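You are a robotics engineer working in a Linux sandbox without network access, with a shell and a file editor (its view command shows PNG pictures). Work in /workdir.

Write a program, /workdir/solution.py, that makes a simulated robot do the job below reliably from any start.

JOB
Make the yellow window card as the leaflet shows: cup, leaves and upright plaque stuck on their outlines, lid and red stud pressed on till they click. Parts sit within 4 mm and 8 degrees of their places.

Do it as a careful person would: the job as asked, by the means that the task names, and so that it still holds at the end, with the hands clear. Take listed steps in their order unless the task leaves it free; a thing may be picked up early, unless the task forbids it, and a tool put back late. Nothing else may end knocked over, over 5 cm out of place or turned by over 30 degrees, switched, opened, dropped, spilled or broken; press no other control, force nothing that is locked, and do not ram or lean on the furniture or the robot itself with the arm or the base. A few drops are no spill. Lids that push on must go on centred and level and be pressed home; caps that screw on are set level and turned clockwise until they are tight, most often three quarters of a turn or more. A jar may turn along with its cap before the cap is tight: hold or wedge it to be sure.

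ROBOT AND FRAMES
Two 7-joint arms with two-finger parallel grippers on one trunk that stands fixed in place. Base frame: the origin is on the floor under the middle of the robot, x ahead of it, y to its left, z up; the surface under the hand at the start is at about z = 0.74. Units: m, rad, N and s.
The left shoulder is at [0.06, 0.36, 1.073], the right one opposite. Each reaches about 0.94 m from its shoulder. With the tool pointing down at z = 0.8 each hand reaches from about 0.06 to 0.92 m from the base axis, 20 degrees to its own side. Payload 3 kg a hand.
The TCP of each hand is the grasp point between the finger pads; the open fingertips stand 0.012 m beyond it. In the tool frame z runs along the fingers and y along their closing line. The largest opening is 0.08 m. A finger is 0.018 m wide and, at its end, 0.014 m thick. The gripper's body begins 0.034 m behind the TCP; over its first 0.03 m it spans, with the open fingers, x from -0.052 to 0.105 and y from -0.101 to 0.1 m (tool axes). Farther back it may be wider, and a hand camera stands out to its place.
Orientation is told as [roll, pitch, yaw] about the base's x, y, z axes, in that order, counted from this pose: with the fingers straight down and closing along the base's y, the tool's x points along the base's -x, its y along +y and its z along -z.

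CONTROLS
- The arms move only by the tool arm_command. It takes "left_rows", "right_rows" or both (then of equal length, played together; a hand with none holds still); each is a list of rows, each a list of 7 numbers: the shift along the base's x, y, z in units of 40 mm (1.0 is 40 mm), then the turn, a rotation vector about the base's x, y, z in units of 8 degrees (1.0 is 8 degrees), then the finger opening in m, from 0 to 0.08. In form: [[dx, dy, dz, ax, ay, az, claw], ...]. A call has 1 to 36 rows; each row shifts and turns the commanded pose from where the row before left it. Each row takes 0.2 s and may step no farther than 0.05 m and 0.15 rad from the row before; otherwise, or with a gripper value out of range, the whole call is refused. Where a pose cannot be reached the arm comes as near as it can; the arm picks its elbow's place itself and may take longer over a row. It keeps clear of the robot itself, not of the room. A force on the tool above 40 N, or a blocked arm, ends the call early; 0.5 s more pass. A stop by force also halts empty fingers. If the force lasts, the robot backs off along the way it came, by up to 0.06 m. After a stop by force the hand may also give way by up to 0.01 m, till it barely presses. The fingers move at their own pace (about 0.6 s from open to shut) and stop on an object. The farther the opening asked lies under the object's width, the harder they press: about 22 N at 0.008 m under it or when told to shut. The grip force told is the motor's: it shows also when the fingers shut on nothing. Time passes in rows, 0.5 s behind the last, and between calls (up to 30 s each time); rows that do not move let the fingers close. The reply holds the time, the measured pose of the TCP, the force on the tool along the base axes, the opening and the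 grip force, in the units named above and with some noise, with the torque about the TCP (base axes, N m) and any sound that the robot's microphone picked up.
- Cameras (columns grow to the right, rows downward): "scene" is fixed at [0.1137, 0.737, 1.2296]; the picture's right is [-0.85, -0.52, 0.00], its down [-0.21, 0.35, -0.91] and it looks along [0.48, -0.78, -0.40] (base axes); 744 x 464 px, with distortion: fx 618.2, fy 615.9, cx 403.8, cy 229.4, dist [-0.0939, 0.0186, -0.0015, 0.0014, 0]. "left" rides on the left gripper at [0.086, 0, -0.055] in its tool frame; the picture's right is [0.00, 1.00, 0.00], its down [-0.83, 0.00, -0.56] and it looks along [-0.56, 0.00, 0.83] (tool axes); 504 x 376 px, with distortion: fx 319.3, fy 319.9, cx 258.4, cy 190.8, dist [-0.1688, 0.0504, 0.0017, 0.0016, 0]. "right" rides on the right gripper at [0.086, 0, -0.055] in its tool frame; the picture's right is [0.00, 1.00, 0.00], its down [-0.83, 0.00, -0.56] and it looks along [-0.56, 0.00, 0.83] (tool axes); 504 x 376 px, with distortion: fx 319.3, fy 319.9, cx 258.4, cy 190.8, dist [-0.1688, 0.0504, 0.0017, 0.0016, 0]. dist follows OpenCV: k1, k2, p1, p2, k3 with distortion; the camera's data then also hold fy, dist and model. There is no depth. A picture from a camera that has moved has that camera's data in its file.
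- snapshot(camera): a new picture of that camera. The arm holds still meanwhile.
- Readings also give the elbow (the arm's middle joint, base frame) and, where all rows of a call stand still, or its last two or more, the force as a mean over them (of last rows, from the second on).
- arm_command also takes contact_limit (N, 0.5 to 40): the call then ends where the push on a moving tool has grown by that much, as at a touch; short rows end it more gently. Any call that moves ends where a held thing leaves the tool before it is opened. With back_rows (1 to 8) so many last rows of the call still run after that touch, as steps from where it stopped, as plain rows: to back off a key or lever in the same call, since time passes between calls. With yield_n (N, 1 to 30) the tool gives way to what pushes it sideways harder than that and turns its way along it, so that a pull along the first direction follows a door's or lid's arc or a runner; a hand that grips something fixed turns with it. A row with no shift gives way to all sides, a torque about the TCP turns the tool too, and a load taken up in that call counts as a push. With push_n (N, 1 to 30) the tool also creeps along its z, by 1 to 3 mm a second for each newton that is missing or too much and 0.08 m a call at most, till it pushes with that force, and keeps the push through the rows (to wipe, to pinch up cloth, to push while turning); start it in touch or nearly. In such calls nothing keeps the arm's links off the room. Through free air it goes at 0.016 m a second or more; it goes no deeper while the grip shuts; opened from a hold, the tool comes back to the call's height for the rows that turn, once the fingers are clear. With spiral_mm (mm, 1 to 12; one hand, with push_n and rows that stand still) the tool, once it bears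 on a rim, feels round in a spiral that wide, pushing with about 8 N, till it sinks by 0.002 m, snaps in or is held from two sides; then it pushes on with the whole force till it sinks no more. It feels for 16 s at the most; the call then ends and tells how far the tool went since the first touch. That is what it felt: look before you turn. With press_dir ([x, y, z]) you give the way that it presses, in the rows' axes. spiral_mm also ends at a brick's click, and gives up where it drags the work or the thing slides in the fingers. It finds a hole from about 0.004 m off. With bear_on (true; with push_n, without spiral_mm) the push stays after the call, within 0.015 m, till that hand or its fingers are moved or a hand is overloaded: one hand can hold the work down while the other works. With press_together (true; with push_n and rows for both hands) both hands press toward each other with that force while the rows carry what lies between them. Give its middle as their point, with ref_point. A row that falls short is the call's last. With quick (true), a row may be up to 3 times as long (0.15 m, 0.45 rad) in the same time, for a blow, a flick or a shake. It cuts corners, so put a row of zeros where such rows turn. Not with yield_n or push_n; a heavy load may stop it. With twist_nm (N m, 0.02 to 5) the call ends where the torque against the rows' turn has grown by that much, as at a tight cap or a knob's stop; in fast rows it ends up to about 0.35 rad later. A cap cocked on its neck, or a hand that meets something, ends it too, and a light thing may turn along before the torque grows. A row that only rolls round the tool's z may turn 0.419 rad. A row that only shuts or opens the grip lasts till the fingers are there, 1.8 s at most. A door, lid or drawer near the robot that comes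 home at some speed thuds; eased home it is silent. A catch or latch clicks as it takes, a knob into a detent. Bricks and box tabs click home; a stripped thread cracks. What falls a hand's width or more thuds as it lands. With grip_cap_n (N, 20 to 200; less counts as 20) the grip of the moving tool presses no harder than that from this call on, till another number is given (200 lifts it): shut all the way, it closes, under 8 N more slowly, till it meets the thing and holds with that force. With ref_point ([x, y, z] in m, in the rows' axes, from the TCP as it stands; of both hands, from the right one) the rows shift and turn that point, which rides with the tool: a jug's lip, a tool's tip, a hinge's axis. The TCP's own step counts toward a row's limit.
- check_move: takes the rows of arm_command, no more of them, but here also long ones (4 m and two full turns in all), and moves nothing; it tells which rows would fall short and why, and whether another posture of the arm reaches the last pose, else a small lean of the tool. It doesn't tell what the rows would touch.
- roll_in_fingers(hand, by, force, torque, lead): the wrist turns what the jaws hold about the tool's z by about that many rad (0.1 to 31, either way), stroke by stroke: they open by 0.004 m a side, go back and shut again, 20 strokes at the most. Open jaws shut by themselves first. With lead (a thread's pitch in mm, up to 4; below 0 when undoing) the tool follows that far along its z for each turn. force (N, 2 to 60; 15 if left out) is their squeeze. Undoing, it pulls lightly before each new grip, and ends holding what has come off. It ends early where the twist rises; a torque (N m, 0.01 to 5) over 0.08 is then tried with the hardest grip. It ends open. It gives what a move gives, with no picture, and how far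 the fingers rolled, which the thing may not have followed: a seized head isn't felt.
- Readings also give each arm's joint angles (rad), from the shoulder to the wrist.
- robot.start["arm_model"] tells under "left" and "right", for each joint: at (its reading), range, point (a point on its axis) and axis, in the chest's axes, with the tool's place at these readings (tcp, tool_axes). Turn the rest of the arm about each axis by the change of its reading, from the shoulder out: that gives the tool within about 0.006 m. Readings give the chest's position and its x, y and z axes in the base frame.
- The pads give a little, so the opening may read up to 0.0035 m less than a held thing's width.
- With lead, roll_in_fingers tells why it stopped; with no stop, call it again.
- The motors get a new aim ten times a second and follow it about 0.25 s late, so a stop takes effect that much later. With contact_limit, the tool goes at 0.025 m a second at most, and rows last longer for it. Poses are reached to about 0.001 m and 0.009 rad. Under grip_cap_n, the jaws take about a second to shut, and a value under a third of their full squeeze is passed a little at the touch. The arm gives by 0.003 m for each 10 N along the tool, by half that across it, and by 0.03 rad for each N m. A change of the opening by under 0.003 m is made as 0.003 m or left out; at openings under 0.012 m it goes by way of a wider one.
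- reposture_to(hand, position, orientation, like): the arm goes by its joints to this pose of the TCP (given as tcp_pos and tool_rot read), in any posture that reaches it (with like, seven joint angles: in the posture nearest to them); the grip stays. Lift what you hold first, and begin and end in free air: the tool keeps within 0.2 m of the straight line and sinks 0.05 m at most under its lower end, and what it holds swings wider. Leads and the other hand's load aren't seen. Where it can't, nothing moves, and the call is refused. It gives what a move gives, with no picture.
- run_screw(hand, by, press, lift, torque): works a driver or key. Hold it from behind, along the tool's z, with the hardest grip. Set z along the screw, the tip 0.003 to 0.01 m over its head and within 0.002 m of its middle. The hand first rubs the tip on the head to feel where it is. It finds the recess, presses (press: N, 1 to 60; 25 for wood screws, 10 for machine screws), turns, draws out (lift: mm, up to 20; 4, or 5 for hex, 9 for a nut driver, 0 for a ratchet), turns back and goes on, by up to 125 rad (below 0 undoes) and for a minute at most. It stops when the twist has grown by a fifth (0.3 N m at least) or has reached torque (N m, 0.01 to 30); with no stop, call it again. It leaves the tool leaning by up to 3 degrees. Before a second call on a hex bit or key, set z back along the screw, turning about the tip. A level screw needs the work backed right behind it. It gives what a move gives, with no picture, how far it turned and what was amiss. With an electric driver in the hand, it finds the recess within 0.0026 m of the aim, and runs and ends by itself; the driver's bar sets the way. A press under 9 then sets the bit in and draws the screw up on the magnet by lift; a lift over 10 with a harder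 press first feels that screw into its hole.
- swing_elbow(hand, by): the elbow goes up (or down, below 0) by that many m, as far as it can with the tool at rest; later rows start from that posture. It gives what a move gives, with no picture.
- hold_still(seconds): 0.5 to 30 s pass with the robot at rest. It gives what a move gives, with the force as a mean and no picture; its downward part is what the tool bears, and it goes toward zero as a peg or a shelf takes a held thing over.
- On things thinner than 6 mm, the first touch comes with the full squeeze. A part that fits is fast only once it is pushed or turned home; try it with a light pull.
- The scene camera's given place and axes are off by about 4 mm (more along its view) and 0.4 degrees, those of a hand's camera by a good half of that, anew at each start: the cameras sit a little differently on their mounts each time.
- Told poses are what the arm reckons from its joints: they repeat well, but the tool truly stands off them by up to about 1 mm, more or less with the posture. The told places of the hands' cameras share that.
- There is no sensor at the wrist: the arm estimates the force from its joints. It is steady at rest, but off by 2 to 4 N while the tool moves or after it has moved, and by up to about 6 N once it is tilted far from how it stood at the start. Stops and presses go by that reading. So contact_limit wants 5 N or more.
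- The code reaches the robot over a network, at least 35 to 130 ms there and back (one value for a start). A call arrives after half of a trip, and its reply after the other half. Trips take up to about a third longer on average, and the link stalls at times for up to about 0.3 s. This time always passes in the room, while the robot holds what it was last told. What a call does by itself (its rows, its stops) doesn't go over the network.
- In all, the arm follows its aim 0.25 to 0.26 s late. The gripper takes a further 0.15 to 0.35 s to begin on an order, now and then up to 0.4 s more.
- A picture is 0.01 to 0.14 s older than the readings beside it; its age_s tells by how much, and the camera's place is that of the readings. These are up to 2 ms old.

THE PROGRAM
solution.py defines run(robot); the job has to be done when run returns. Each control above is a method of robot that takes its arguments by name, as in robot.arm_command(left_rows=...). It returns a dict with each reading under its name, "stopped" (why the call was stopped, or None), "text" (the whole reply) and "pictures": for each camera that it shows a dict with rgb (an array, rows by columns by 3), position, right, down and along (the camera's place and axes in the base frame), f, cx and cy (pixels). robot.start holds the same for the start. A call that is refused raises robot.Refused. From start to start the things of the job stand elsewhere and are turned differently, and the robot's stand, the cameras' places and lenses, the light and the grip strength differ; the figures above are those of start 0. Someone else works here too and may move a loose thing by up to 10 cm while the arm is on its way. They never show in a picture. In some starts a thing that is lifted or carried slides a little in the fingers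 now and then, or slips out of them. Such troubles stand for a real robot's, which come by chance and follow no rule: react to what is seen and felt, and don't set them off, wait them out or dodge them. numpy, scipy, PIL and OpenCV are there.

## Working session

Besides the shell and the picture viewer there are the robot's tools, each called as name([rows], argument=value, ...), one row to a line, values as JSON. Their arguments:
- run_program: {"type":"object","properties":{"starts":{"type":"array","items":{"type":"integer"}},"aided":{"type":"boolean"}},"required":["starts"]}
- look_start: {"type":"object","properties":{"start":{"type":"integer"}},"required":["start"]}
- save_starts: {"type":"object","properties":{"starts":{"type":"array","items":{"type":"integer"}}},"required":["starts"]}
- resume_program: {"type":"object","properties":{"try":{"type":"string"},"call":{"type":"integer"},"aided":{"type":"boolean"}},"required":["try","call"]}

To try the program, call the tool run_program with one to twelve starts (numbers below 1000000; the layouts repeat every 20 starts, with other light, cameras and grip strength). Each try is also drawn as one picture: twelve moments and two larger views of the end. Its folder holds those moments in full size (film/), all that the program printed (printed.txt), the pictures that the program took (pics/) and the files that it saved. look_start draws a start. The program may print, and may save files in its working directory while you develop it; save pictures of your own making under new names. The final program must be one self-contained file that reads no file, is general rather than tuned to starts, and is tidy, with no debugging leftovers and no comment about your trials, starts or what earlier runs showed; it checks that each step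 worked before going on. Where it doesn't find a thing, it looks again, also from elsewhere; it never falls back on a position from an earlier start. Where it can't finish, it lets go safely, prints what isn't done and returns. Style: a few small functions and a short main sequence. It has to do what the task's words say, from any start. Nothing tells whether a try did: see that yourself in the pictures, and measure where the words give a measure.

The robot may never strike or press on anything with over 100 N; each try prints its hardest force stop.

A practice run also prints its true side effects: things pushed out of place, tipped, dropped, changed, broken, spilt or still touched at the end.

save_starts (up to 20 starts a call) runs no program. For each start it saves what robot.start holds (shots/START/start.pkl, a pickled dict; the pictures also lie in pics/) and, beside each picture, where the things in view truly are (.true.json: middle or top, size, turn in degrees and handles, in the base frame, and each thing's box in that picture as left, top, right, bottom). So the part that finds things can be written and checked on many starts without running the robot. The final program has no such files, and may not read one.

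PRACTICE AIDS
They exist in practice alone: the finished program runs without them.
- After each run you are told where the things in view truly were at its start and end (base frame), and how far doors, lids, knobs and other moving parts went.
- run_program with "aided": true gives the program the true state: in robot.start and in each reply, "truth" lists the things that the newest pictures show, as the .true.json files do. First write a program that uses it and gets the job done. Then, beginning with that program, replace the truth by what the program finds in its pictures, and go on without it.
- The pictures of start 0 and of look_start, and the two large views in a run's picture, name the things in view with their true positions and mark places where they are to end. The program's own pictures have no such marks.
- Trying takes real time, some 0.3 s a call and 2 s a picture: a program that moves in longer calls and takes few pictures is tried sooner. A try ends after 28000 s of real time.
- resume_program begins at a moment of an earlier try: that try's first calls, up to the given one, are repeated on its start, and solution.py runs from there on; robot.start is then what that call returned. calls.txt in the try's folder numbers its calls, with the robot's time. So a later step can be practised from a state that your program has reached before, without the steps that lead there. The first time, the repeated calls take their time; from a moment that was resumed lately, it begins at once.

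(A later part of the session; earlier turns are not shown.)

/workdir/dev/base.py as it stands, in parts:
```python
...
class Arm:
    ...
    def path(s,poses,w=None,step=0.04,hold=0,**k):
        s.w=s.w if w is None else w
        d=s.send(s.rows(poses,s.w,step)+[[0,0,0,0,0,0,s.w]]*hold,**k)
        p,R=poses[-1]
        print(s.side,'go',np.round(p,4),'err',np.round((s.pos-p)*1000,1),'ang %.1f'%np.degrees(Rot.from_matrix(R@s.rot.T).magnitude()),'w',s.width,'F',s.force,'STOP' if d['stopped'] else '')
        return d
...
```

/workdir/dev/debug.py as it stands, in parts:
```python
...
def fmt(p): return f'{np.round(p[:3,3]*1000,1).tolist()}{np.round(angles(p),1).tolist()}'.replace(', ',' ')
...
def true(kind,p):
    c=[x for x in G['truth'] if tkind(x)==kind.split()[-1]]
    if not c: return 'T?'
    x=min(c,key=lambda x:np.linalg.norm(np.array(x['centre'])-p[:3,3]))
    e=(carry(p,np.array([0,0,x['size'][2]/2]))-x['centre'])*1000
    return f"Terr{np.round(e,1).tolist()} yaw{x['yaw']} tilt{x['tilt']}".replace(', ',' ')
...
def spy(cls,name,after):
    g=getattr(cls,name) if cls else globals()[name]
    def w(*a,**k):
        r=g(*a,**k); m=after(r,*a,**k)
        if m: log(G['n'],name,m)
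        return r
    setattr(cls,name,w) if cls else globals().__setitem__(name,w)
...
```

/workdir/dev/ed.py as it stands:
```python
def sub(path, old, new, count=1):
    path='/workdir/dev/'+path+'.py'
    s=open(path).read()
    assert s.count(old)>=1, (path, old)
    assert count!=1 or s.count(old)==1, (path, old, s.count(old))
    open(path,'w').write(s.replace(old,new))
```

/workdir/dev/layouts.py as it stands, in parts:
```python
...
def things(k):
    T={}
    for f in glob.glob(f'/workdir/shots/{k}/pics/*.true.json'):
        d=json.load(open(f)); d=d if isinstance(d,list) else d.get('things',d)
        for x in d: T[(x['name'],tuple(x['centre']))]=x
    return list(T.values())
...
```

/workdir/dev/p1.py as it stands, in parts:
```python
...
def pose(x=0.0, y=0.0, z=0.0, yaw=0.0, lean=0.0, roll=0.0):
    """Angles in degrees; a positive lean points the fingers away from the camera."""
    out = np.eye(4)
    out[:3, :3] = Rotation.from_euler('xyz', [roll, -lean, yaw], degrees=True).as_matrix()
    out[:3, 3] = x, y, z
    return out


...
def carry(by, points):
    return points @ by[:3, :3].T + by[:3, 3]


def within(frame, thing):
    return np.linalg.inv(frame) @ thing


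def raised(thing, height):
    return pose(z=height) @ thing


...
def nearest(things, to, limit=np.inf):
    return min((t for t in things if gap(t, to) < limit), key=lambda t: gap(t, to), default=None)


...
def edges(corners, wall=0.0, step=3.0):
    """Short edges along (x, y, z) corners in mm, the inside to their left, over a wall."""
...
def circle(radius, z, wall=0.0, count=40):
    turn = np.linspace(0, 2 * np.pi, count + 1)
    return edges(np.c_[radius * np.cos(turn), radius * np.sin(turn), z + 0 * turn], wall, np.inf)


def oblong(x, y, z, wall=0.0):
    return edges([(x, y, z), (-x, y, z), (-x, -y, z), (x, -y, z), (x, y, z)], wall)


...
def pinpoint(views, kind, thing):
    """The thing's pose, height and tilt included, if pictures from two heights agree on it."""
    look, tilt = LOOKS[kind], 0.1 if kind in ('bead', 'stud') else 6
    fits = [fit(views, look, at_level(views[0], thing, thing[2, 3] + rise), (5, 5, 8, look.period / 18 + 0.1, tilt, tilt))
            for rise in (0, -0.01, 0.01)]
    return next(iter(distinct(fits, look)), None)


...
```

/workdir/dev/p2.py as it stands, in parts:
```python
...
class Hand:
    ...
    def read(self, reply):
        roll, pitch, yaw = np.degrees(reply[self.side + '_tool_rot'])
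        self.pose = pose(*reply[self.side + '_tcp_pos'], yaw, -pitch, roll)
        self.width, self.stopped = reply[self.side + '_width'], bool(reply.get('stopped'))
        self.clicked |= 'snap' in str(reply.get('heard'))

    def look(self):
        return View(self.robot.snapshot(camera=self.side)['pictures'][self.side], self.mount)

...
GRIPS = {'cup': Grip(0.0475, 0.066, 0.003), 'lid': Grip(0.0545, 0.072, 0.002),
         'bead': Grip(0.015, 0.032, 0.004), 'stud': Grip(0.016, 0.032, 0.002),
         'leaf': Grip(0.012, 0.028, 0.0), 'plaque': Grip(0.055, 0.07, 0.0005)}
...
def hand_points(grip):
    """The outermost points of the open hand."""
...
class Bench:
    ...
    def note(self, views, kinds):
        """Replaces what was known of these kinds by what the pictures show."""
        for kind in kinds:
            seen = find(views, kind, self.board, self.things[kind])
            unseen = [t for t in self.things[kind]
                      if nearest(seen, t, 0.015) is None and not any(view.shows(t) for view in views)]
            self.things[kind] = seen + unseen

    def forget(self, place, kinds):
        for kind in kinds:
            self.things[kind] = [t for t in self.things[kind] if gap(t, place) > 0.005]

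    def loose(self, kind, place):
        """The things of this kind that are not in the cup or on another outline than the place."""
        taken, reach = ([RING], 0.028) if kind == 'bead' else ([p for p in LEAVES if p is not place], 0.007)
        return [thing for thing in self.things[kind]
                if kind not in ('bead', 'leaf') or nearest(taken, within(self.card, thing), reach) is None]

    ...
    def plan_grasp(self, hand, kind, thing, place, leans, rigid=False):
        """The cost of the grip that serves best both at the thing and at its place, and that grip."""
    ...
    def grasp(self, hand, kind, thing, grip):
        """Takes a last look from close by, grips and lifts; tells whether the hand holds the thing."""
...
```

```bash
cd /workdir; cat dev/p3.py; cat dev/mk.sh; cat dev/debug.py
```

```text
# ---------------------------------------------------------------- the steps

def sits(bench, hand, kind, place, limit):
    """Where the thing lies on the card, if that is within the limit of its place and not askew."""
    period = {'leaf': 180, 'plaque': 360}.get(kind)
    for off in bench.inspect(hand, kind, place):
        if gap(off, pose()) < limit and (not period or abs(wrap(angles(off)[0], 0, period)) < 5):
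            return place @ pose(*off[:2, 3])


def stick_on(bench, kind, place, hand=None):
    """Sets a thing on its outline, unless the hand just left it there, and presses it fast."""
    for limit in np.linspace(0.0023, 0.0035, TRIES):
        if hand is None:
            hand = bench.pick(kind, place, leans=(0,) if LOOKS[kind].period else LEANS)
            goal = bench.bring(hand, place)
            if goal is not None:
                hand.set_down(goal)
                hand.release()
        lies = sits(bench, hand, kind, place, limit)
        if lies is not None and bench.press_on(hand, kind, lies):
            if sits(bench, hand, kind, place, limit + 0.0005) is not None:
                return lies
        hand = None
    raise Unfinished(f'the {kind} does not sit on its outline')


def stick_cup(bench):
    bench.cup = stick_on(bench, 'cup', RING)


def fill_cup(bench):
    """Lets each bead go below the rim, at the wall and a third of a turn from the others, so all lie flat."""
    floor, beads = raised(bench.cup, CUP_FLOOR), []
    spots = [pose(yaw=yaw) @ pose(0.012) for yaw in AROUND]
    for _ in range(3 * TRIES):
        spot = floor @ min(spots, key=lambda s: sum((gap(s, bead) - 0.021) ** 2 for bead in beads))
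        place = spot @ pose(-0.004, 0, TOPS['cup'] - CUP_FLOOR - GRIPS['bead'].tips)
        hand = bench.pick('bead', place)
        goal = bench.bring(hand, place)
        if goal is not None:
            hand.set_down(goal)
            hand.move(pose(*0.004 * (bench.card @ spot)[:2, 0], 0.001) @ hand.pose, step=0.002)
            hand.release()
        beads = bench.inspect(hand, 'bead', floor)
        if len(beads) >= 3:
            return
    raise Unfinished('the beads do not get into the cup')


def close_cup(bench):
    """Sets the lid on the cup, lets go and presses on its middle till it clicks."""
    seat = raised(bench.cup, LID_SEAT)

    def over_cup(view):
        cup, share = fit([view], LOOKS['cup'], bench.card @ raised(seat, -LID_SEAT), (3, 3, 1, 0.1, 0.5, 0.5))
        return pose(*within(bench.card, cup)[:2, 3], seat[2, 3]) if share > 0.5 else seat

    for _ in range(TRIES):
        hand = bench.pick('lid', seat)
        goal = bench.bring(hand, seat, aim=over_cup)
        if goal is not None:
            hand.clicked = False
            hand.set_down(goal)
            hand.release()
            for off in bench.inspect(hand, 'lid', seat):
                if gap(off, pose()) < 0.005 and not hand.clicked:
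                    bench.press_on(hand, 'lid', seat @ pose(*off[:2, 3]), 25)
            if hand.clicked:
                stick_on(bench, 'lid', LID, hand)
                return
    raise Unfinished('the lid does not click')


def folding_place(bench):
    """Where both hands reach the card best, with its hinge to the left."""
    x, y = bench.board.mean(1)
    return pose(np.clip(0.62, x - 0.07, x + 0.04), np.clip(-0.03, y - 0.09, y + 0.05), BOARD, yaw=-90)


def ready_stud(bench, card):
    """Sees that the stud lies where the right hand gets it while the left one holds the card shut."""
    for _ in range(TRIES):
        stud = bench.locate('stud')
        (near, far), (right, _) = bench.board
        x, y = stud[:2, 3]
        if near < x < min(far - 0.02, 0.78) and right < y < card[1, 3] - 0.13:
            return
        spot = bench.free_spot(card, card[1, 3] - [0.26, 0.15])
        bench.set_aside(bench.pick('stud', within(bench.card, spot)), spot)
    raise Unfinished('the stud cannot be put within reach')


def turn_card(bench, target):
    """Carries the card by its lid to the target, turning it over the middle of the board."""
    for _ in range(TRIES):
        if gap(bench.card, target) < 0.02 and abs(angles(within(target, bench.card))[0]) < 8:
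            return
        plans = {h: bench.plan_grasp(h, 'lid', bench.card @ LID, target @ LID, LEANS, True) for h in bench.hands}
        hand = min(plans, key=lambda h: plans[h][0])
        grip, hand.opening = LID @ plans[hand][1].pose, GRIPS['lid'].opening
        bench.travel(hand, raised(bench.card @ grip, HOVER))
        if not bench.track_card(hand.look()):
            bench.find_card(hand)
            continue
        if hand.take('lid', bench.card @ LID, plans[hand][1]):
            goal = raised(target @ grip, 0.035)
            middle = pose(bench.board[0].mean() - 0.04, target[1, 3], goal[2, 3])
            path = [np.c_[p[:, :3], middle[:, 3]] for p in (hand.pose, goal)]
            hand.move(*path, goal, step=0.02)
            bench.card = hand.pose @ np.linalg.inv(grip)
            bench.card[2, 3] = BOARD
            if hand.holds():
                hand.set_down(target @ grip)
            hand.release()
        bench.things['cup'] = bench.things['lid'] = bench.things['bead'] = []
        stick_on(bench, 'lid', LID, hand)
    raise Unfinished('the card cannot be turned for folding')


def on_cover(card, radius, angle, lean):
    """The left hand's pose with its fingertips' edge on the cover, that far from the hinge."""
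    return card @ pose(-0.05, -0.063, 0.0013, lean=-angle) @ pose(-radius, lean=angle + lean) @ pose(-0.009, 0, 0.012)


LIFTING = ((0.096, 9, 20), (0.095, 15, 25), (0.094, 22, 30), (0.092, 30, 35), (0.09, 45, 40),
           (0.088, 60, 45), (0.088, 75, 45), (0.088, 90, 45), (0.086, 100, 45))
FOLDING = (0.078, 110, 45), (0.064, 120, 40), (0.052, 130, 34), (0.042, 140, 27)
SHUTTING = (0.042, 150, 22), (0.042, 160, 20)


def fold_cover(bench):
    """The right hand pins the back panel while the left one swings the cover over and keeps it down."""
    left, right = bench.hands
    bench.find_card(left)
    card = bench.card
    left.opening, right.opening = 0.0, 0.08
    under = on_cover(card, 0.112, 4.5, 18)
    bench.travel(left, raised(under, 0.02))
    left.move(under, step=0.01, contact_limit=6)
    left.busy = True
    pin = card @ pose(0.042, -0.054, 0.0013, 180, 17, 3) @ pose(0.009, 0.054, 0.012)
    bench.travel(right, raised(pin, 0.012))
    right.touch(raised(pin, -0.004), 5)
    right.press(15, bear_on=True)
    left.move(on_cover(card, 0.096, 5, 18), step=0.005)
    left.move(*(on_cover(card, *at) for at in LIFTING), step=0.012)
    left.move(*(on_cover(card, *at) for at in FOLDING), step=0.005)
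    right.move(card @ pose(0.005, 0, 0.015) @ within(card, right.pose),
               card @ pose(0.085, 0, 0.075) @ within(card, right.pose), step=0.02)
    left.move(*(on_cover(card, *at) for at in SHUTTING), raised(on_cover(card, 0.042, 180, 20), 0.006), step=0.004)
    bench.card_kind = 'shut card'


def is_shut(bench):
    """Whether the right hand sees the pink flower that is printed round the window."""
    bench.travel(bench.right, raised(bench.card @ POST @ pose(yaw=180, lean=12), HOVER))
    view = bench.right.look()
    if not bench.track_card(view):
        return False
    petals = carry(bench.card @ RING, circle(37, 1)[None, np.arange(-7, 8), 0, :3])
    return np.mean(sample(view.tone['green'], view.pixels(petals)) < -0.03) > 0.6


def press_stud(bench):
    """The right hand presses the stud home, leaning away from the left one, which then lets go."""
    for _ in range(TRIES):
        hand = bench.pick('stud', POST, [bench.right], (12,))
        hand.clicked = False
        goal = bench.bring(hand, POST, turns=(180,))
        if goal is not None:
            hand.set_down(raised(goal, 0.002))
            if hand.holds() and not hand.clicked:
                hand.move(raised(hand.pose, -0.02), step=0.002, contact_limit=25)
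            hand.release()
        if sits(bench, hand, 'stud', POST, 0.004) is not None and hand.clicked:
            bench.left.lift(0.04)
            bench.left.busy = False
            return
    raise Unfinished('the stud does not click')


def shut_card(bench):
    target = folding_place(bench)
    for _ in range(3):
        ready_stud(bench, target)
        turn_card(bench, target)
        fold_cover(bench)
        if is_shut(bench):
            return
        bench.left.lift(0.12)
        bench.left.busy, bench.card_kind = False, 'card'
        bench.find_card(bench.right)
    raise Unfinished('the cover does not fold shut')


STEPS = {'cup': stick_cup, 'beads': fill_cup, 'lid': close_cup, 'fold': shut_card, 'stud': press_stud,
         'first leaf': lambda bench: stick_on(bench, 'leaf', LEAVES[0]),
         'second leaf': lambda bench: stick_on(bench, 'leaf', LEAVES[1]),
         'plaque': lambda bench: stick_on(bench, 'plaque', PLAQUE)}


def clear_away(bench):
    """Sets down what a hand still holds and takes both hands back."""
    for hand in bench.hands[::-1]:
        if hand.holds():
            hand.move(raised(hand.pose, TABLE - hand.pose[2, 3]), step=0.004, contact_limit=6)
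            hand.release()
        hand.lift(0.03)
    for hand in bench.hands:
        bench.travel(hand, hand.home)


def run(robot):
    bench, to_do = Bench(robot), list(STEPS)
    try:
        for name, step in STEPS.items():
            step(bench)
            to_do.remove(name)
        print('The card is made.')
    except (Unfinished, robot.Refused) as trouble:
        print(f'Not done: {", ".join(to_do)} ({trouble}).')
    with suppress(Unfinished, robot.Refused):
        clear_away(bench)
#!/bin/bash
# mk.sh          -> final;  mk.sh dev [STOP step] [DROP dict] -> with logging
cd /workdir; cat dev/p1.py dev/p2.py dev/p3.py > solution.py
if [ "$1" = dev ]; then cat dev/debug.py >> solution.py; echo "STOP='$2'; DROP=dict($3)" >> solution.py; fi
python -c "import ast;ast.parse(open('solution.py').read())" && wc -l solution.py


# ======== dev only ========
import pickle, sys, traceback, os
np.set_printoptions(precision=1,suppress=True,linewidth=200)
LOG=open('log.txt','w'); SHOTS=[]; G={'truth':[], 'n':0}
def log(*a): print(*a,file=LOG,flush=True)
def fmt(p): return f'{np.round(p[:3,3]*1000,1).tolist()}{np.round(angles(p),1).tolist()}'.replace(', ',' ')
def tkind(x):
    n=x['name']
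    if 'leaflet' in n or 'cover' in n: return n.split()[-1]
    return {'yellow window card':'card','shaker cup':'cup','gold shaker bead':'bead','stick-on leaf':'leaf','stick-on plaque':'plaque','shaker lid':'lid','red press stud':'stud'}.get(n,n)
def true(kind,p):
    c=[x for x in G['truth'] if tkind(x)==kind.split()[-1]]
    if not c: return 'T?'
    x=min(c,key=lambda x:np.linalg.norm(np.array(x['centre'])-p[:3,3]))
    e=(carry(p,np.array([0,0,x['size'][2]/2]))-x['centre'])*1000
    return f"Terr{np.round(e,1).tolist()} yaw{x['yaw']} tilt{x['tilt']}".replace(', ',' ')
class Spy:
    def __init__(s,r): s.r=r; s.start=r.start; s.Refused=r.Refused
    def __getattr__(s,n):
        def f(**k):
            d=getattr(s.r,n)(**k); G['n']+=1
            if n=='snapshot':
                G['truth']=d.get('truth') or []; h=G['bench'].left if k['camera']=='left' else G['bench'].right
                p=dict(d['pictures'][k['camera']]); p['rgb']=cv2.imencode('.png',p['rgb'])[1]
                who=[fr.name for fr in traceback.extract_stack() if fr.name not in('f','w','look','<lambda>','run','<module>','<listcomp>')][-2:]
                SHOTS.append(dict(n=G['n'],who=who,side=h.side,pic=p,truth=G['truth'],pose=h.pose,kind=h.kind,held=h.held,mount=h.mount,card=G['bench'].card,board=G['bench'].board,card_kind=G['bench'].card_kind))
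                log(G['n'],'  snap',h.side[0],'/'.join(who))
            elif n=='arm_command':
                G['truth']=d.get('truth') or G['truth']
                side='left' if 'left_rows' in k else 'right'; o={a:b for a,b in k.items() if 'rows' not in a and a!='press_dir'}
                if o or d['stopped'] or d.get('heard'):
                    log(G['n'],'   ',side[0],o,'z',d[side+'_tcp_pos'][2],'w',d[side+'_width'],'F',d[side+'_wrist_force'],(d['stopped'] or '')[:60],d.get('heard') or '')
            return d
        return f
def spy(cls,name,after):
    g=getattr(cls,name) if cls else globals()[name]
    def w(*a,**k):
        r=g(*a,**k); m=after(r,*a,**k)
        if m: log(G['n'],name,m)
        return r
    setattr(cls,name,w) if cls else globals().__setitem__(name,w)
_fit=fit
def fit(*a,**k):
    r=_fit(*a,**k); G['share']=round(float(r[1]),2); G['last']=(G.get('last',[])+[G['share']])[-3:]; return r
spy(Bench,'__init__',lambda r,b,robot:G.__setitem__('bench',b))
spy(Bench,'survey',lambda r,b,*a:str({k:len(v) for k,v in b.things.items()})+(' card '+fmt(b.card) if b.card is not None else ''))
spy(Bench,'track_card',lambda r,b,v:f"{r} {G['share']} {fmt(b.card)} {true('card',b.card)}")
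spy(Bench,'find_card',lambda r,b,h:f"{fmt(b.card)} {true('card',b.card)}")
spy(Bench,'check_hold',lambda r,b,h,v:f"{r} {h.kind} {G['last']} {fmt(h.held)} {true(h.kind,h.pose@h.held) if r else ''}")
spy(Bench,'inspect',lambda r,b,h,k,p:k+f" {G['share']} "+' '.join(fmt(t)+true(k,b.card@p@t) for t in r))
spy(Bench,'grasp',lambda r,b,h,k,t,g:f"{r} {h.side} {k} {fmt(t)} grip {angles(g.pose)} {'SPARE' if g.spare else ''}")
spy(None,'is_shut',lambda r,b:str(r))
spy(Bench,'set_aside',lambda r,b,h,s:fmt(s))
spy(Bench,'travel',lambda r,b,h,g:np.linalg.norm((h.pose-g)[:3,3])>.002 and f"off {(h.pose-g)[:3,3]*1000} at {fmt(g)}")
_travel=Bench.travel; RNG=np.random.default_rng(); G['drops']={}
def travel(b,h,g):
    caller=[fr.name for fr in traceback.extract_stack()][-2]
    key=(G.get('step'),h.kind)
    if caller=='bring' and h.kind in DROP and G['drops'].get(key,0)<DROP[h.kind] and (gap(g,h.pose)>.02):
        G['drops'][key]=G['drops'].get(key,0)+1
        f=RNG.choice([0.02,RNG.uniform(),RNG.uniform(.7,1),RNG.uniform(.85,1),1]); k=h.kind
        at=pose(*(h.pose[:3,3]*(1-f)+g[:3,3]*f),*(h.attitude(h.pose)*(1-f)+h.attitude(g)*f)); at[2,3]=max(at[2,3],BOARD+CARRY+.015)
        _travel(b,h,at); p=h.pose@h.held; h.set_fingers(min(h.width+.008,.08)); h.set_fingers(0); h.send(np.zeros((3,6)))
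        h.look(); c=[x for x in G['truth'] if tkind(x)==k]
        x=min(c,key=lambda x:np.linalg.norm(np.array(x['centre'][:2])-p[:2,3])) if c else None
        log(G['n'],'DROP',k,round(f,2),fmt(p),x and (x['centre'],x['yaw'],'tilt',x['tilt']))
    return _travel(b,h,g)
Bench.travel=travel
_run=run
def run(robot):
    for n in list(STEPS):
        def w(b,n=n,f=STEPS[n]):
            log(G['n'],'=== step',n); G['step']=n
            if n==STOP: raise Unfinished('dev stop')
            f(b)
        STEPS[n]=w
    try: _run(Spy(robot))
    except Exception: traceback.print_exc(file=LOG); print(traceback.format_exc()[-400:])
    finally:
        log('END',[(tkind(x),x['centre'],x.get('yaw'),x.get('tilt')) for x in G['truth']])
        pickle.dump(SHOTS,open('shots.pkl','wb')); LOG.close()
```

```bash
cd /workdir; cat dev/ed.py; cat > /tmp/e.py <<'EOF'
import sys; sys.path.insert(0,'dev')
from ed import sub
sub('p2','''def hand_points(grip):
    """The outermost points of the open hand."""
    tips = [(x, y, -0.012) for x in (-0.009, 0, 0.009)
            for y in np.linspace(grip.width / 2 + 0.003, grip.opening / 2 + 0.014, 6)]
    half = np.array(tips + [(0, grip.opening / 2 + 0.03, 0.015), (0.02, 0.1, 0.034), (-0.02, 0.1, 0.034),
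                            (0.052, 0.018, 0.036), (-0.101, 0.012, 0.043)])
    return np.vstack([half, half * [1, -1, 1]])
''','''def hand_points(grip):
    """The outermost points of the open hand."""
    tips = [(x, y, -0.012) for x in (-0.009, 0, 0.009)
            for y in np.linspace(grip.width / 2 + 0.003, grip.opening / 2 + 0.014, 6)]
    finger = np.array(tips + [(0, grip.opening / 2 + 0.03, 0.015)])
    return np.vstack([finger, finger * [1, -1, 1], *BODY])
''')
sub('p2','''LEANS = 0, 8, 15, -8, -15, -22, -30
''','''LEANS = 0, 8, 15, -8, -15, -22, -30
# The underside of the gripper's body: the bar along the fingers' way and the one that bears the camera.
BODY = (oblong(20, 100, 34)[:, 0, :3],
        edges([(52, 18, 36), (-101, 12, 43), (-101, -12, 43), (52, -18, 36), (52, 18, 36)])[:, 0, :3])
''')
sub('p2','''        shapes += [carry(bump, circle(6, 0)[:, 0, :3]) for hand in self.hands for bump in hand.bumps]
''','''        shapes += [carry(bump, circle(6, 0)[:, 0, :3]) for hand in self.hands for bump in hand.bumps]
        shapes += [carry(raised(hand.pose, 0.05), bar) for hand in self.hands if hand.busy for bar in BODY]
''')
sub('p2','''        """Moves high over the board and turns well short of the leaflet; the other hand makes way."""''',
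'''        """Moves high over the board; turns well clear of the leaflet and a busy hand. A free one makes way."""''')
sub('p2','''            limit = min(self.board[0, 1] - 0.07, 0.75) if self.board is not None else 0.75
            path[1:1] = [pose(x=min(limit - p[0, 3], 0)) @ p for p in path]
''','''            limits = (min(self.board[0, 1] - 0.07, 0.75) if self.board is not None else 0.75,
                      self.left.pose[1, 3] - 0.17 if self.left.busy else np.inf)
            path[1:1] = [pose(*np.minimum(limits - p[:2, 3], 0)) @ p for p in path]
''')
sub('p2','''            self.note([hand.look()], GRIPS)
            thing = nearest(self.loose(kind, place), thing, 0.02)
            if thing is not None and self.grasp(hand, kind, thing, self.plan_grasp(hand, kind, thing, goal, leans)[1]):
''','''            view = hand.look()
            self.note([view], GRIPS)
            thing = nearest(self.loose(kind, place), thing, 0.02)
            if thing is None:
                continue
            if self.grasp(hand, kind, thing, self.plan_grasp(hand, kind, thing, goal, leans)[1], view):
''')
sub('p2','''    def grasp(self, hand, kind, thing, grip):''','''    def grasp(self, hand, kind, thing, grip, high_view):''')
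sub('p2','''        self.note([hand.look()], [kind])
        close = nearest(self.things[kind], thing, 0.006)
        if close is None or close is thing:
            self.forget(thing, [kind])
            return False
''','''        view = hand.look()
        self.note([view], [kind])
        close = nearest(self.things[kind], thing, 0.006)
        if close is None or close is thing:
            self.forget(thing, [kind])
            close = pinpoint([high_view, view], kind, thing)
        if close is None:
            return False
''')
sub('p2','''        return [thing for thing in self.things[kind]
                if kind not in ('bead', 'leaf') or nearest(taken, within(self.card, thing), reach) is None]
''','''        return [thing for thing in self.things[kind]
                if kind not in ('bead', 'leaf') or nearest(taken, within(self.card, thing), reach) is None
                if not self.left.busy or within(self.card, thing)[0, 3] > 0.025]
''')
sub('p2','''"""The things of this kind that are not in the cup or on another outline than the place."""''','''"""The things of this kind that are not in the cup, on another outline or behind the busy hand."""''')
sub('p2','''f'no {kind} is in sight' if''','''f'no {kind} is in sight and reach' if''')
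EOF
python /tmp/e.py; sed -i 's/lambda r,b,h,k,t,g:/lambda r,b,h,k,t,g,v:/' dev/debug.py
python - <<'EOF'
import re
s=open('/workdir/dev/debug.py').read()
s=s.replace("spy(None,'is_shut'","spy(None,'pinpoint',lambda r,v,k,t:'None' if r is None else fmt(r)+true(k,r))\nspy(None,'is_shut'")
open('/workdir/dev/debug.py','w').write(s)
EOF
dev/mk.sh dev "" "leaf=1,plaque=1,stud=2,bead=2,cup=1,lid=1"; cat dev/end.py; cat dev/lg.sh; ls; ls tries 2>/dev/null | tail -3
```

```text
def sub(path, old, new, count=1):
    path='/workdir/dev/'+path+'.py'
    s=open(path).read()
    assert s.count(old)>=1, (path, old)
    assert count!=1 or s.count(old)==1, (path, old, s.count(old))
    open(path,'w').write(s.replace(old,new))
1091 solution.py
"""end.py RUN : end errors in the card frame from the END line of aided logs"""
import sys,glob,numpy as np
for d in sorted(glob.glob(f'/workdir/runs/{sys.argv[1]}_*')):
    L=open(d+'/log.txt').read(); T=eval(L.strip().split('\n')[-1][4:]); c=[t for t in T if t[0]=='card']
    if not c: print(d[-3:],'no card'); continue
    c=c[0]; a=np.radians(c[2]); R=np.array([[np.cos(a),np.sin(a)],[-np.sin(a),np.cos(a)]]); o=[]
    for k,u,v,y in (('cup',0,30,None),('leaf',-16,-27,-35),('leaf',13,-32,35),('plaque',0,-60,0)):
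        E=[(R@(np.array(t[1][:2])-c[1][:2])*1000-[u,v],t) for t in T if t[0]==k]
        if E:
            e,t=min(E,key=lambda e:np.linalg.norm(e[0])); o.append(f"{k[0]}({e[0]:+.0f},{e[1]:+.0f}"+('' if y is None else f",{(t[2]-c[2]-y+90)%180-90:+.0f}d")+')')
    print(d[-12:],*o,'grasps failed',L.count('grasp False'),'lost',L.count('check_hold False'),'track',L.count('track_card False'),'surveys',L.count(' survey {'),open(d+'/printed.txt').read()[:12])
#!/bin/bash
# lg.sh RUN from to : compact log between call numbers
awk -v a=${2:-0} -v b=${3:-9999} '$1>=a && $1<=b' /workdir/runs/$1*/log.txt | grep -v "grip_cap\|snap [lr] .*bring\|snap [lr] .*inspect" | sed -e 's/stopped in row \([0-9]*\) ([a-z]* hand): the force.*chang[a-z]*/STOP\1/' -e "s/{'contact_limit': \([0-9]*\)}/c\1/" -e 's/ tilt0//g' -e 's/-0\.0/0/g; s/\b0\.0\b/0/g' | cut -c1-${4:-170}
dev
pics
runs
shots
solution.py
start0
```

```bash
cd /workdir; cat > /tmp/e.py <<'EOF'
import sys; sys.path.insert(0,'dev')
from ed import sub
sub('p2','''self.left.pose[1, 3] - 0.17 if self.left.busy else np.inf)''','''other.pose[1, 3] - 0.17 if other.busy else np.inf)''')
EOF
python /tmp/e.py; dev/mk.sh dev "" "leaf=1,plaque=1,stud=2,bead=2,cup=1,lid=1"
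```

```text
1091 solution.py
```

run_program(starts=[300,301,302,303,304,305,306,307], aided=true)

```text
start 300: the program ran to its end; ended at 627 s after 416 calls; force stops 0; side effects: none; picture: runs/042_start300/film.png
truly, at the start (base frame, m): yellow window card middle [0.62, -0.085, 0.754], turned -90.0 degrees; shaker cup middle [0.584, 0.134, 0.758], turned -61.0 degrees; gold shaker bead middle [0.506, -0.082, 0.754], turned -30.0 degrees; gold shaker bead middle [0.529, 0.123, 0.754], turned -92.0 degrees; gold shaker bead middle [0.472, 0.286, 0.754], turned 14.0 degrees; stick-on leaf middle [0.68, -0.235, 0.761], turned -90.0 degrees; stick-on leaf middle [0.68, -0.305, 0.761], turned -90.0 degrees; stick-on plaque middle [0.6, -0.27, 0.761], turned -90.0 degrees; shaker lid middle [0.67, 0.319, 0.755], turned 59.0 degrees; yellow window card cover middle [0.611, 0.014, 0.76], turned to 11.0 degrees (shut 180.0, open 0.0); pink project board middle [0.59, -0.035, 0.749], turned -90.0 degrees; window card leaflet middle [0.905, -0.137, 0.873], turned -79.0 degrees
truly, at the end (base frame, m): yellow window card middle [0.621, -0.031, 0.754], turned -85.0 degrees; shaker cup middle [0.651, -0.028, 0.759], turned 74.0 degrees; gold shaker bead middle [0.662, -0.034, 0.759], turned -27.0 degrees; gold shaker bead middle [0.65, -0.017, 0.759], turned 96.0 degrees; gold shaker bead middle [0.642, -0.036, 0.759], turned 18.0 degrees; stick-on leaf middle [0.68, -0.235, 0.761], turned -90.0 degrees; stick-on leaf middle [0.68, -0.305, 0.761], turned -90.0 degrees; stick-on plaque middle [0.6, -0.27, 0.761], turned -90.0 degrees; shaker lid middle [0.651, -0.028, 0.766], turned -27.0 degrees; red press stud middle [0.569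, 0.087, 0.758], turned -80.0 degrees
truly, parts that move: yellow window card cover turns from 180 (shut) to 0 (open) degrees: 11 at the start, 8.5 to 180.1 on the way, 110.4 at the end
Not done: stud, first leaf, second leaf, plaque (the stud cannot be picked up).

start 301: the program ran to its end; ended at 410 s after 284 calls; force stops 0; side effects: none; picture: runs/042_start301/film.png
truly, at the start (base frame, m): yellow window card middle [0.586, -0.028, 0.754], turned 21.0 degrees; shaker cup middle [0.475, 0.121, 0.758], turned 178.0 degrees; gold shaker bead middle [0.57, 0.112, 0.754], turned -95.0 degrees; gold shaker bead middle [0.747, -0.053, 0.754], turned 136.0 degrees; gold shaker bead middle [0.698, 0.089, 0.754], turned -53.0 degrees; stick-on leaf middle [0.68, -0.235, 0.761], turned -90.0 degrees; stick-on leaf middle [0.68, -0.305, 0.761], turned -90.0 degrees; stick-on plaque middle [0.6, -0.27, 0.761], turned -90.0 degrees; shaker lid middle [0.755, 0.253, 0.753], turned -171.0 degrees; red press stud middle [0.745, -0.275, 0.755], turned -51.0 degrees; pink project board middle [0.59, -0.035, 0.749], turned -90.0 degrees; yellow window card cover middle [0.496, -0.071, 0.76], turned to 11.0 degrees (shut 180.0, open 0.0); window card leaflet middle [0.876, -0.094, 0.873], turned -91.0 degrees
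truly, at the end (base frame, m): yellow window card middle [0.585, -0.018, 0.754], turned 23.0 degrees; shaker cup middle [0.573, 0.01, 0.76], turned -178.0 degrees; gold shaker bead middle [0.562, 0.015, 0.759], turned -95.0 degrees; gold shaker bead middle [0.581, 0.019, 0.759], turned -83.0 degrees; gold shaker bead middle [0.573, 0.004, 0.762], turned -107.0 degrees; stick-on leaf middle [0.68, -0.235, 0.761], turned -90.0 degrees; stick-on leaf middle [0.68, -0.305, 0.761], turned -90.0 degrees; stick-on plaque middle [0.6, -0.27, 0.761], turned -90.0 degrees; shaker lid middle [0.573, 0.01, 0.767], turned -40.0 degrees; red press stud middle [0.745, -0.275, 0.755], turned -51.0 degrees; yellow window card cover middle [0.497, -0.064, 0.761], turned to 11.4 degrees (shut 180.0, open 0.0)
truly, parts that move: yellow window card cover turns from 180 (shut) to 0 (open) degrees: 11 at the start, 11 to 11.4 on the way, 11.4 at the end
Not done: lid, fold, stud, first leaf, second leaf, plaque (the lid does not click).

start 302: the program ran to its end; ended at 774 s after 550 calls; force stops 0; side effects: none; picture: runs/042_start302/film.png
truly, at the start (base frame, m): yellow window card middle [0.683, 0.053, 0.754], turned 125.0 degrees; shaker cup middle [0.696, 0.394, 0.758], turned -10.0 degrees; gold shaker bead middle [0.862, 0.366, 0.754], turned 59.0 degrees; gold shaker bead middle [0.767, 0.312, 0.754], turned -109.0 degrees; gold shaker bead middle [0.755, 0.19, 0.754], turned -44.0 degrees; stick-on leaf middle [0.83, -0.135, 0.761], turned -90.0 degrees; stick-on leaf middle [0.83, -0.205, 0.761], turned -90.0 degrees; stick-on plaque middle [0.75, -0.17, 0.761], turned -90.0 degrees; shaker lid middle [0.593, 0.242, 0.755], turned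 -97.0 degrees; red press stud middle [0.675, -0.213, 0.755], turned -146.0 degrees; pink project board middle [0.74, 0.065, 0.749], turned -90.0 degrees; yellow window card cover middle [0.747, -0.023, 0.76], turned to 11.0 degrees (shut 180.0, open 0.0)
truly, at the end (base frame, m): yellow window card middle [0.688, -0.026, 0.754], turned -86.0 degrees; shaker cup middle [0.718, -0.024, 0.759], turned 144.0 degrees; gold shaker bead middle [0.725, -0.029, 0.759], turned 164.0 degrees; gold shaker bead middle [0.709, -0.033, 0.759], turned 18.0 degrees; gold shaker bead middle [0.715, -0.014, 0.759], turned 117.0 degrees; stick-on leaf middle [0.656, -0.051, 0.756], turned 180.0 degrees; stick-on leaf middle [0.66, -0.012, 0.756], turned -121.0 degrees; stick-on plaque middle [0.75, -0.17, 0.761], turned -90.0 degrees; shaker lid middle [0.718, -0.024, 0.766], turned 57.0 degrees; red press stud middle [0.671, -0.064, 0.758], turned -137.0 degrees
truly, parts that move: yellow window card cover turns from 180 (shut) to 0 (open) degrees: 11 at the start, 10.9 to 180.1 on the way, 179.7 at the end
Not done: second leaf, plaque (the leaf cannot be picked up).

start 303: the program ran to its end; ended at 375 s after 271 calls; force stops 0; side effects: none; picture: runs/042_start303/film.png
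truly, at the start (base frame, m): yellow window card middle [0.59, 0.058, 0.754], turned -8.0 degrees; shaker cup middle [0.537, 0.296, 0.758], turned -99.0 degrees; gold shaker bead middle [0.518, 0.381, 0.754], turned 140.0 degrees; gold shaker bead middle [0.561, 0.421, 0.754], turned -76.0 degrees; gold shaker bead middle [0.763, 0.331, 0.744], turned -125.0 degrees; stick-on leaf middle [0.68, -0.135, 0.761], turned -90.0 degrees; stick-on leaf middle [0.68, -0.205, 0.761], turned -90.0 degrees; stick-on plaque middle [0.6, -0.17, 0.761], turned -90.0 degrees; shaker lid middle [0.7, 0.364, 0.755], turned 28.0 degrees; red press stud middle [0.722, -0.001, 0.755], turned 100.0 degrees; pink project board middle [0.59, 0.065, 0.749], turned -90.0 degrees; yellow window card cover middle [0.491, 0.063, 0.76], turned to 11.0 degrees (shut 180.0, open 0.0); window card leaflet middle [0.928, -0.016, 0.873], turned -108.0 degrees
truly, at the end (base frame, m): yellow window card middle [0.589, 0.065, 0.754], turned -5.0 degrees; shaker cup middle [0.591, 0.095, 0.76], turned -93.0 degrees; gold shaker bead middle [0.591, 0.083, 0.759], turned 132.0 degrees; gold shaker bead middle [0.597, 0.096, 0.762], turned -11.0 degrees; gold shaker bead middle [0.579, 0.095, 0.759], turned -118.0 degrees; stick-on leaf middle [0.68, -0.135, 0.761], turned -90.0 degrees; stick-on leaf middle [0.68, -0.205, 0.761], turned -90.0 degrees; stick-on plaque middle [0.6, -0.17, 0.761], turned -90.0 degrees; shaker lid middle [0.591, 0.095, 0.767], turned -44.0 degrees; red press stud middle [0.722, -0.001, 0.755], turned 100.0 degrees; yellow window card cover middle [0.489, 0.066, 0.762], turned to 12.5 degrees (shut 180.0, open 0.0); pink project board middle [0.59, 0.065, 0.749],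 turned -90.0 degrees
truly, parts that move: yellow window card cover turns from 180 (shut) to 0 (open) degrees: 11 at the start, 10.9 to 12.5 on the way, 12.5 at the end
Not done: lid, fold, stud, first leaf, second leaf, plaque (the lid does not click).

start 304: the program ran to its end; ended at 538 s after 346 calls; force stops 0; side effects: none; picture: runs/042_start304/film.png
truly, at the start (base frame, m): yellow window card middle [0.627, -0.004, 0.754], turned -179.0 degrees; shaker cup middle [0.796, 0.257, 0.758], turned -56.0 degrees; gold shaker bead middle [0.504, 0.15, 0.754], turned -20.0 degrees; gold shaker bead middle [0.531, -0.086, 0.754], turned -65.0 degrees; gold shaker bead middle [0.524, 0.014, 0.754], turned 69.0 degrees; stick-on leaf middle [0.73, -0.235, 0.761], turned -90.0 degrees; stick-on leaf middle [0.73, -0.305, 0.761], turned -90.0 degrees; stick-on plaque middle [0.65, -0.27, 0.761], turned -90.0 degrees; shaker lid middle [0.724, 0.356, 0.755], turned 121.0 degrees; red press stud middle [0.707, -0.387, 0.755], turned -74.0 degrees; pink project board middle [0.64, -0.035, 0.749], turned -90.0 degrees; yellow window card cover middle [0.726, 0.007, 0.76], turned to 11.0 degrees (shut 180.0, open 0.0)
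truly, at the end (base frame, m): 
truly, parts that move: yellow window card cover turns from 180 (shut) to 0 (open) degrees: 11 at the start, 11 to 180.1 on the way, 180.1 at the end
Not done: second leaf, plaque (no leaf is in sight and reach).

start 305: the program ran to its end; ended at 469 s after 330 calls; force stops 0; side effects: none; picture: runs/042_start305/film.png
truly, at the start (base frame, m): yellow window card middle [0.713, 0.065, 0.754], turned -107.0 degrees; shaker cup middle [0.559, 0.142, 0.758], turned 95.0 degrees; gold shaker bead middle [0.676, 0.322, 0.754], turned -46.0 degrees; gold shaker bead middle [0.604, 0.231, 0.754], turned -7.0 degrees; gold shaker bead middle [0.727, 0.431, 0.754], turned 29.0 degrees; stick-on leaf middle [0.78, -0.135, 0.761], turned -90.0 degrees; stick-on leaf middle [0.78, -0.205, 0.761], turned -90.0 degrees; stick-on plaque middle [0.7, -0.17, 0.761], turned -90.0 degrees; shaker lid middle [0.755, 0.281, 0.757], turned -90.0 degrees; red press stud middle [0.785, -0.287, 0.755], turned 100.0 degrees; yellow window card cover middle [0.734, 0.163, 0.76], turned to 11.0 degrees (shut 180.0, open 0.0); pink project board middle [0.69, 0.065, 0.749], turned -90.0 degrees
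truly, at the end (base frame, m): yellow window card middle [0.628, -0.037, 0.754], turned -85.0 degrees; shaker cup middle [0.659, -0.036, 0.759], turned 120.0 degrees; gold shaker bead middle [0.66, -0.047, 0.759], turned -32.0 degrees; gold shaker bead middle [0.652, -0.03, 0.759], turned 24.0 degrees; gold shaker bead middle [0.67, -0.034, 0.759], turned 81.0 degrees; stick-on leaf middle [0.78, -0.135, 0.761], turned -90.0 degrees; stick-on leaf middle [0.78, -0.205, 0.761], turned -90.0 degrees; stick-on plaque middle [0.7, -0.17, 0.761], turned -90.0 degrees; shaker lid middle [0.659, -0.036, 0.766], turned -79.0 degrees; red press stud middle [0.566, 0.061, 0.755], turned -79.0 degrees
truly, parts that move: yellow window card cover turns from 180 (shut) to 0 (open) degrees: 11 at the start, 11 to 180.1 on the way, 110.4 at the end
Not done: stud, first leaf, second leaf, plaque (the stud does not click).

start 306: the program ran to its end; ended at 610 s after 409 calls; force stops 0; side effects: none; picture: runs/042_start306/film.png
truly, at the start (base frame, m): yellow window card middle [0.72, -0.135, 0.754], turned -90.0 degrees; shaker cup middle [0.57, 0.109, 0.758], turned 20.0 degrees; gold shaker bead middle [0.636, 0.131, 0.754], turned -84.0 degrees; gold shaker bead middle [0.588, -0.069, 0.754], turned -112.0 degrees; gold shaker bead middle [0.617, -0.102, 0.754], turned 75.0 degrees; stick-on leaf middle [0.78, -0.285, 0.761], turned -90.0 degrees; stick-on leaf middle [0.78, -0.355, 0.761], turned -90.0 degrees; stick-on plaque middle [0.7, -0.32, 0.761], turned -90.0 degrees; shaker lid middle [0.798, 0.078, 0.756], turned 171.0 degrees; red press stud middle [0.749, -0.211, 0.755], turned -138.0 degrees; pink project board middle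 [0.69, -0.085, 0.749], turned -90.0 degrees; yellow window card cover middle [0.711, -0.036, 0.76], turned to 11.0 degrees (shut 180.0, open 0.0)
truly, at the end (base frame, m): yellow window card middle [0.629, -0.038, 0.754], turned -92.0 degrees; shaker cup middle [0.658, -0.04, 0.759], turned -32.0 degrees; gold shaker bead middle [0.654, -0.036, 0.759], turned -77.0 degrees; gold shaker bead middle [0.67, -0.04, 0.759], turned -110.0 degrees; gold shaker bead middle [0.659, -0.052, 0.759], turned 48.0 degrees; stick-on leaf middle [0.762, -0.279, 0.752], turned -95.0 degrees; stick-on leaf middle [0.604, -0.02, 0.756], turned -127.0 degrees; stick-on plaque middle [0.7, -0.32, 0.761], turned -90.0 degrees; shaker lid middle [0.659, -0.04, 0.766], turned 103.0 degrees; red press stud middle [0.608, -0.074, 0.758], turned -37.0 degrees
truly, parts that move: yellow window card cover turns from 180 (shut) to 0 (open) degrees: 11 at the start, 10.8 to 180.1 on the way, 179.7 at the end
Not done: second leaf, plaque (no leaf is in sight and reach).

start 307: the program ran to its end; ended at 635 s after 409 calls; force stops 0; side effects: none; picture: runs/042_start307/film.png
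truly, at the start (base frame, m): yellow window card middle [0.546, 0.185, 0.755], turned -171.0 degrees; shaker cup middle [0.495, 0.318, 0.758], turned 45.0 degrees; gold shaker bead middle [0.419, 0.092, 0.754], turned -84.0 degrees; gold shaker bead middle [0.539, 0.442, 0.754], turned 131.0 degrees; gold shaker bead middle [0.671, 0.315, 0.754], turned 45.0 degrees; stick-on leaf middle [0.63, -0.135, 0.761], turned -90.0 degrees; stick-on leaf middle [0.63, -0.205, 0.761], turned -90.0 degrees; stick-on plaque middle [0.55, -0.17, 0.761], turned -90.0 degrees; shaker lid middle [0.64, 0.411, 0.755], turned 122.0 degrees; red press stud middle [0.713, -0.256, 0.745], turned -75.0 degrees; pink project board middle [0.54, 0.065, 0.749], turned -90.0 degrees; yellow window card cover middle [0.642, 0.209, 0.762], turned to 11.0 degrees (shut 180.0, open 0.0); window card leaflet middle [0.875, -0.013, 0.873], turned -94.0 degrees
truly, at the end (base frame, m): yellow window card middle [0.583, -0.028, 0.754], turned -92.0 degrees; shaker cup middle [0.613, -0.029, 0.759], turned 123.0 degrees; gold shaker bead middle [0.622, -0.035, 0.759], turned -4.0 degrees; gold shaker bead middle [0.605, -0.038, 0.759], turned -150.0 degrees; gold shaker bead middle [0.615, -0.019, 0.759], turned 86.0 degrees; stick-on leaf middle [0.61, -0.132, 0.752], turned -92.0 degrees; stick-on leaf middle [0.556, -0.011, 0.756], turned -126.0 degrees; stick-on plaque middle [0.55, -0.17, 0.761], turned -90.0 degrees; shaker lid middle [0.613, -0.029, 0.765], turned 132.0 degrees; red press stud middle [0.562, -0.065, 0.758], turned 14.0 degrees; pink project board middle [0.54, 0.065, 0.749], turned -90.0 degrees; yellow window card cover middle [0.574, -0.028, 0.753], turned to 179.7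 degrees (shut 180.0, open 0.0)
truly, parts that move: yellow window card cover turns from 180 (shut) to 0 (open) degrees: 11 at the start, 10.7 to 180.1 on the way, 179.7 at the end
Not done: second leaf, plaque (no leaf is in sight and reach).
```

```bash
cd /workdir; for s in 300 301 302 303 304 305 306 307; do echo "-- $s"; grep -E "DROP|pinpoint" runs/042_start$s/log.txt | sed -e 's/-0\.0/0/g; s/\b0\.0\b/0/g' | cut -c1-130 | awk '{printf "%s\n",$0}' | tail -4; done
```

```text
-- 300
95 DROP bead 0.02 [476.3 278.5 789.1][0.1 0.1 0.1] ([0.475, 0.279, 0.754], 14.0, 'tilt', 0)
187 DROP lid 0.84 [652.2 -22.3 828.7][0 0.2 -0.5] ([0.652, 023, 0.759], 59.0, 'tilt', 6)
303 DROP stud 0.02 [457.7 -157.3 790.3][1.8 0.2 0.3] ([0.456, -0.157, 0.755], 52.0, 'tilt', 0)
324 DROP stud 0.91 [591.9 -79.0 793.9][82.5 0.3 -0.1] ([0.592, 078, 0.758], 134.0, 'tilt', 0)
-- 301
24 DROP cup 0.97 [573.2 4.1 792.3][1.1 0.3 0.7] ([0.573, 0.004, 0.759], 179.0, 'tilt', 0)
70 DROP bead 0.88 [589.5 -8.7 802.9][0.6 0.2 0] ([0.575, 0.003, 0.763], -27.0, 'tilt', 90)
88 DROP bead 1.0 [568.8 -3.5 804.7][1.0 0.3 0.2] ([0.574, 009, 0.763], -109.0, 'tilt', 90)
126 DROP lid 0.9 [591.4 24.5 831.2][0.2 -1.8 0.1] ([0.594, 0.026, 0.766], -172.0, 'tilt', 21)
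-- 302
272 DROP stud 0.75 [659.3 -103.9 792.3][67.6 -0.2 -0.4] ([0.659, -0.104, 0.755], -79.0, 'tilt', 0)
289 DROP stud 0.96 [655.0 -68.8 794.1][90.0 -0.3 -0.4] ([0.655, 071, 0.761], -57.0, 'tilt', 26)
417 DROP leaf 1.0 [652.7 -14.7 794.1][58.9 0 -0.6] ([0.652, 015, 0.756], -121.0, 'tilt', 0)
458 DROP leaf 0.89 [657.5 -64.8 794.7][-35.2 0.4 -0.2] ([0.65, 053, 0.756], 180.0, 'tilt', 0)
-- 303
24 DROP cup 0.77 [580.7 135.9 790.6][1.7 0 -0.1] ([0.581, 0.136, 0.759], -98.0, 'tilt', 1)
70 DROP bead 1.0 [584.9 87.3 804.4][2.1 0.2 -0.2] ([0.582, 0.089, 0.759], -120.0, 'tilt', 0)
87 DROP bead 0.97 [599.7 98.5 804.6][2.0 0.5 -0.4] ([0.606, 0.084, 0.763], 163.0, 'tilt', 90)
125 DROP lid 0.92 [601.4 106.2 832.8][1.9 0 -0.1] ([0.6, 0.112, 0.766], 18.0, 'tilt', 24)
-- 304
105 DROP lid 0.45 [679.7 181.5 808.7][0.4 -0.4 -0.4] ([0.677, 0.184, 0.756], 121.0, 'tilt', 3)
204 DROP stud 0.94 [611.5 -89.7 794.3][85.7 -0.1 0.1] ([0.61, -0.157, 0.755], 11.0, 'tilt', 0)
237 DROP stud 0.27 [609.2 -132.5 789.7][24.1 0 0.4] ([0.609, -0.134, 0.755], 37.0, 'tilt', 0)
281 DROP leaf 0.02 [727.9 -298.1 795.1][88.9 0.2 -0.2] ([0.714, -0.298, 0.752], -85.0, 'tilt', 180)
-- 305
48 DROP bead 1.0 [743.6 63.6 804.4][3.0 0 -1.0] ([0.742, 0.062, 0.759], -4.0, 'tilt', 0)
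65 DROP bead 1.0 [742.2 48.2 805.2][3.0 -0.2 -0.7] ([0.741, 0.047, 0.759], -54.0, 'tilt', 0)
103 DROP lid 0.02 [754.3 277.2 791.7][-0.1 0 0] ([0.755, 0.28, 0.757], -90.0, 'tilt', 0)
217 DROP stud 0.94 [604.2 -76.2 793.0][86.2 0 -0.4] ([0.604, 079, 0.758], -173.0, 'tilt', 28)
-- 306
85 DROP bead 0.82 [727.4 -120.1 801.9][0.1 0.1 -0.5] ([0.712, -0.111, 0.756], -129.0, 'tilt', 180)
145 DROP lid 1.0 [750.8 -132.3 836.7][160.5 -0.3 0.8] ([0.751, -0.133, 0.766], 105.0, 'tilt', 0)
262 DROP stud 1.0 [603.6 -75.0 794.4][90.3 -0.1 -0.5] ([0.602, 073, 0.759], -47.0, 'tilt', 0)
344 DROP leaf 0.02 [777.2 -280.2 794.1][89.4 -0.1 0] ([0.762, -0.279, 0.752], -95.0, 'tilt', 180)
-- 307
168 DROP lid 0.94 [554.2 170.1 835.1][-0.6 -1.0 0.6] ([0.557, 0.179, 0.768], 126.0, 'tilt', 22)
283 DROP stud 0.94 [557.1 -74.1 794.6][86.1 -0.2 -0.4] ([0.558, 074, 0.758], 16.0, 'tilt', 0)
312 pinpoint [562.2 -68.8 758.1][0 0 0]Terr[-1.8 -2.8 3.1] yaw22.0 tilt0
344 DROP leaf 0.02 [627.0 -132.5 794.7][89.2 -0.1 -0.1] ([0.61, -0.132, 0.752], -92.0, 'tilt', 180)
```

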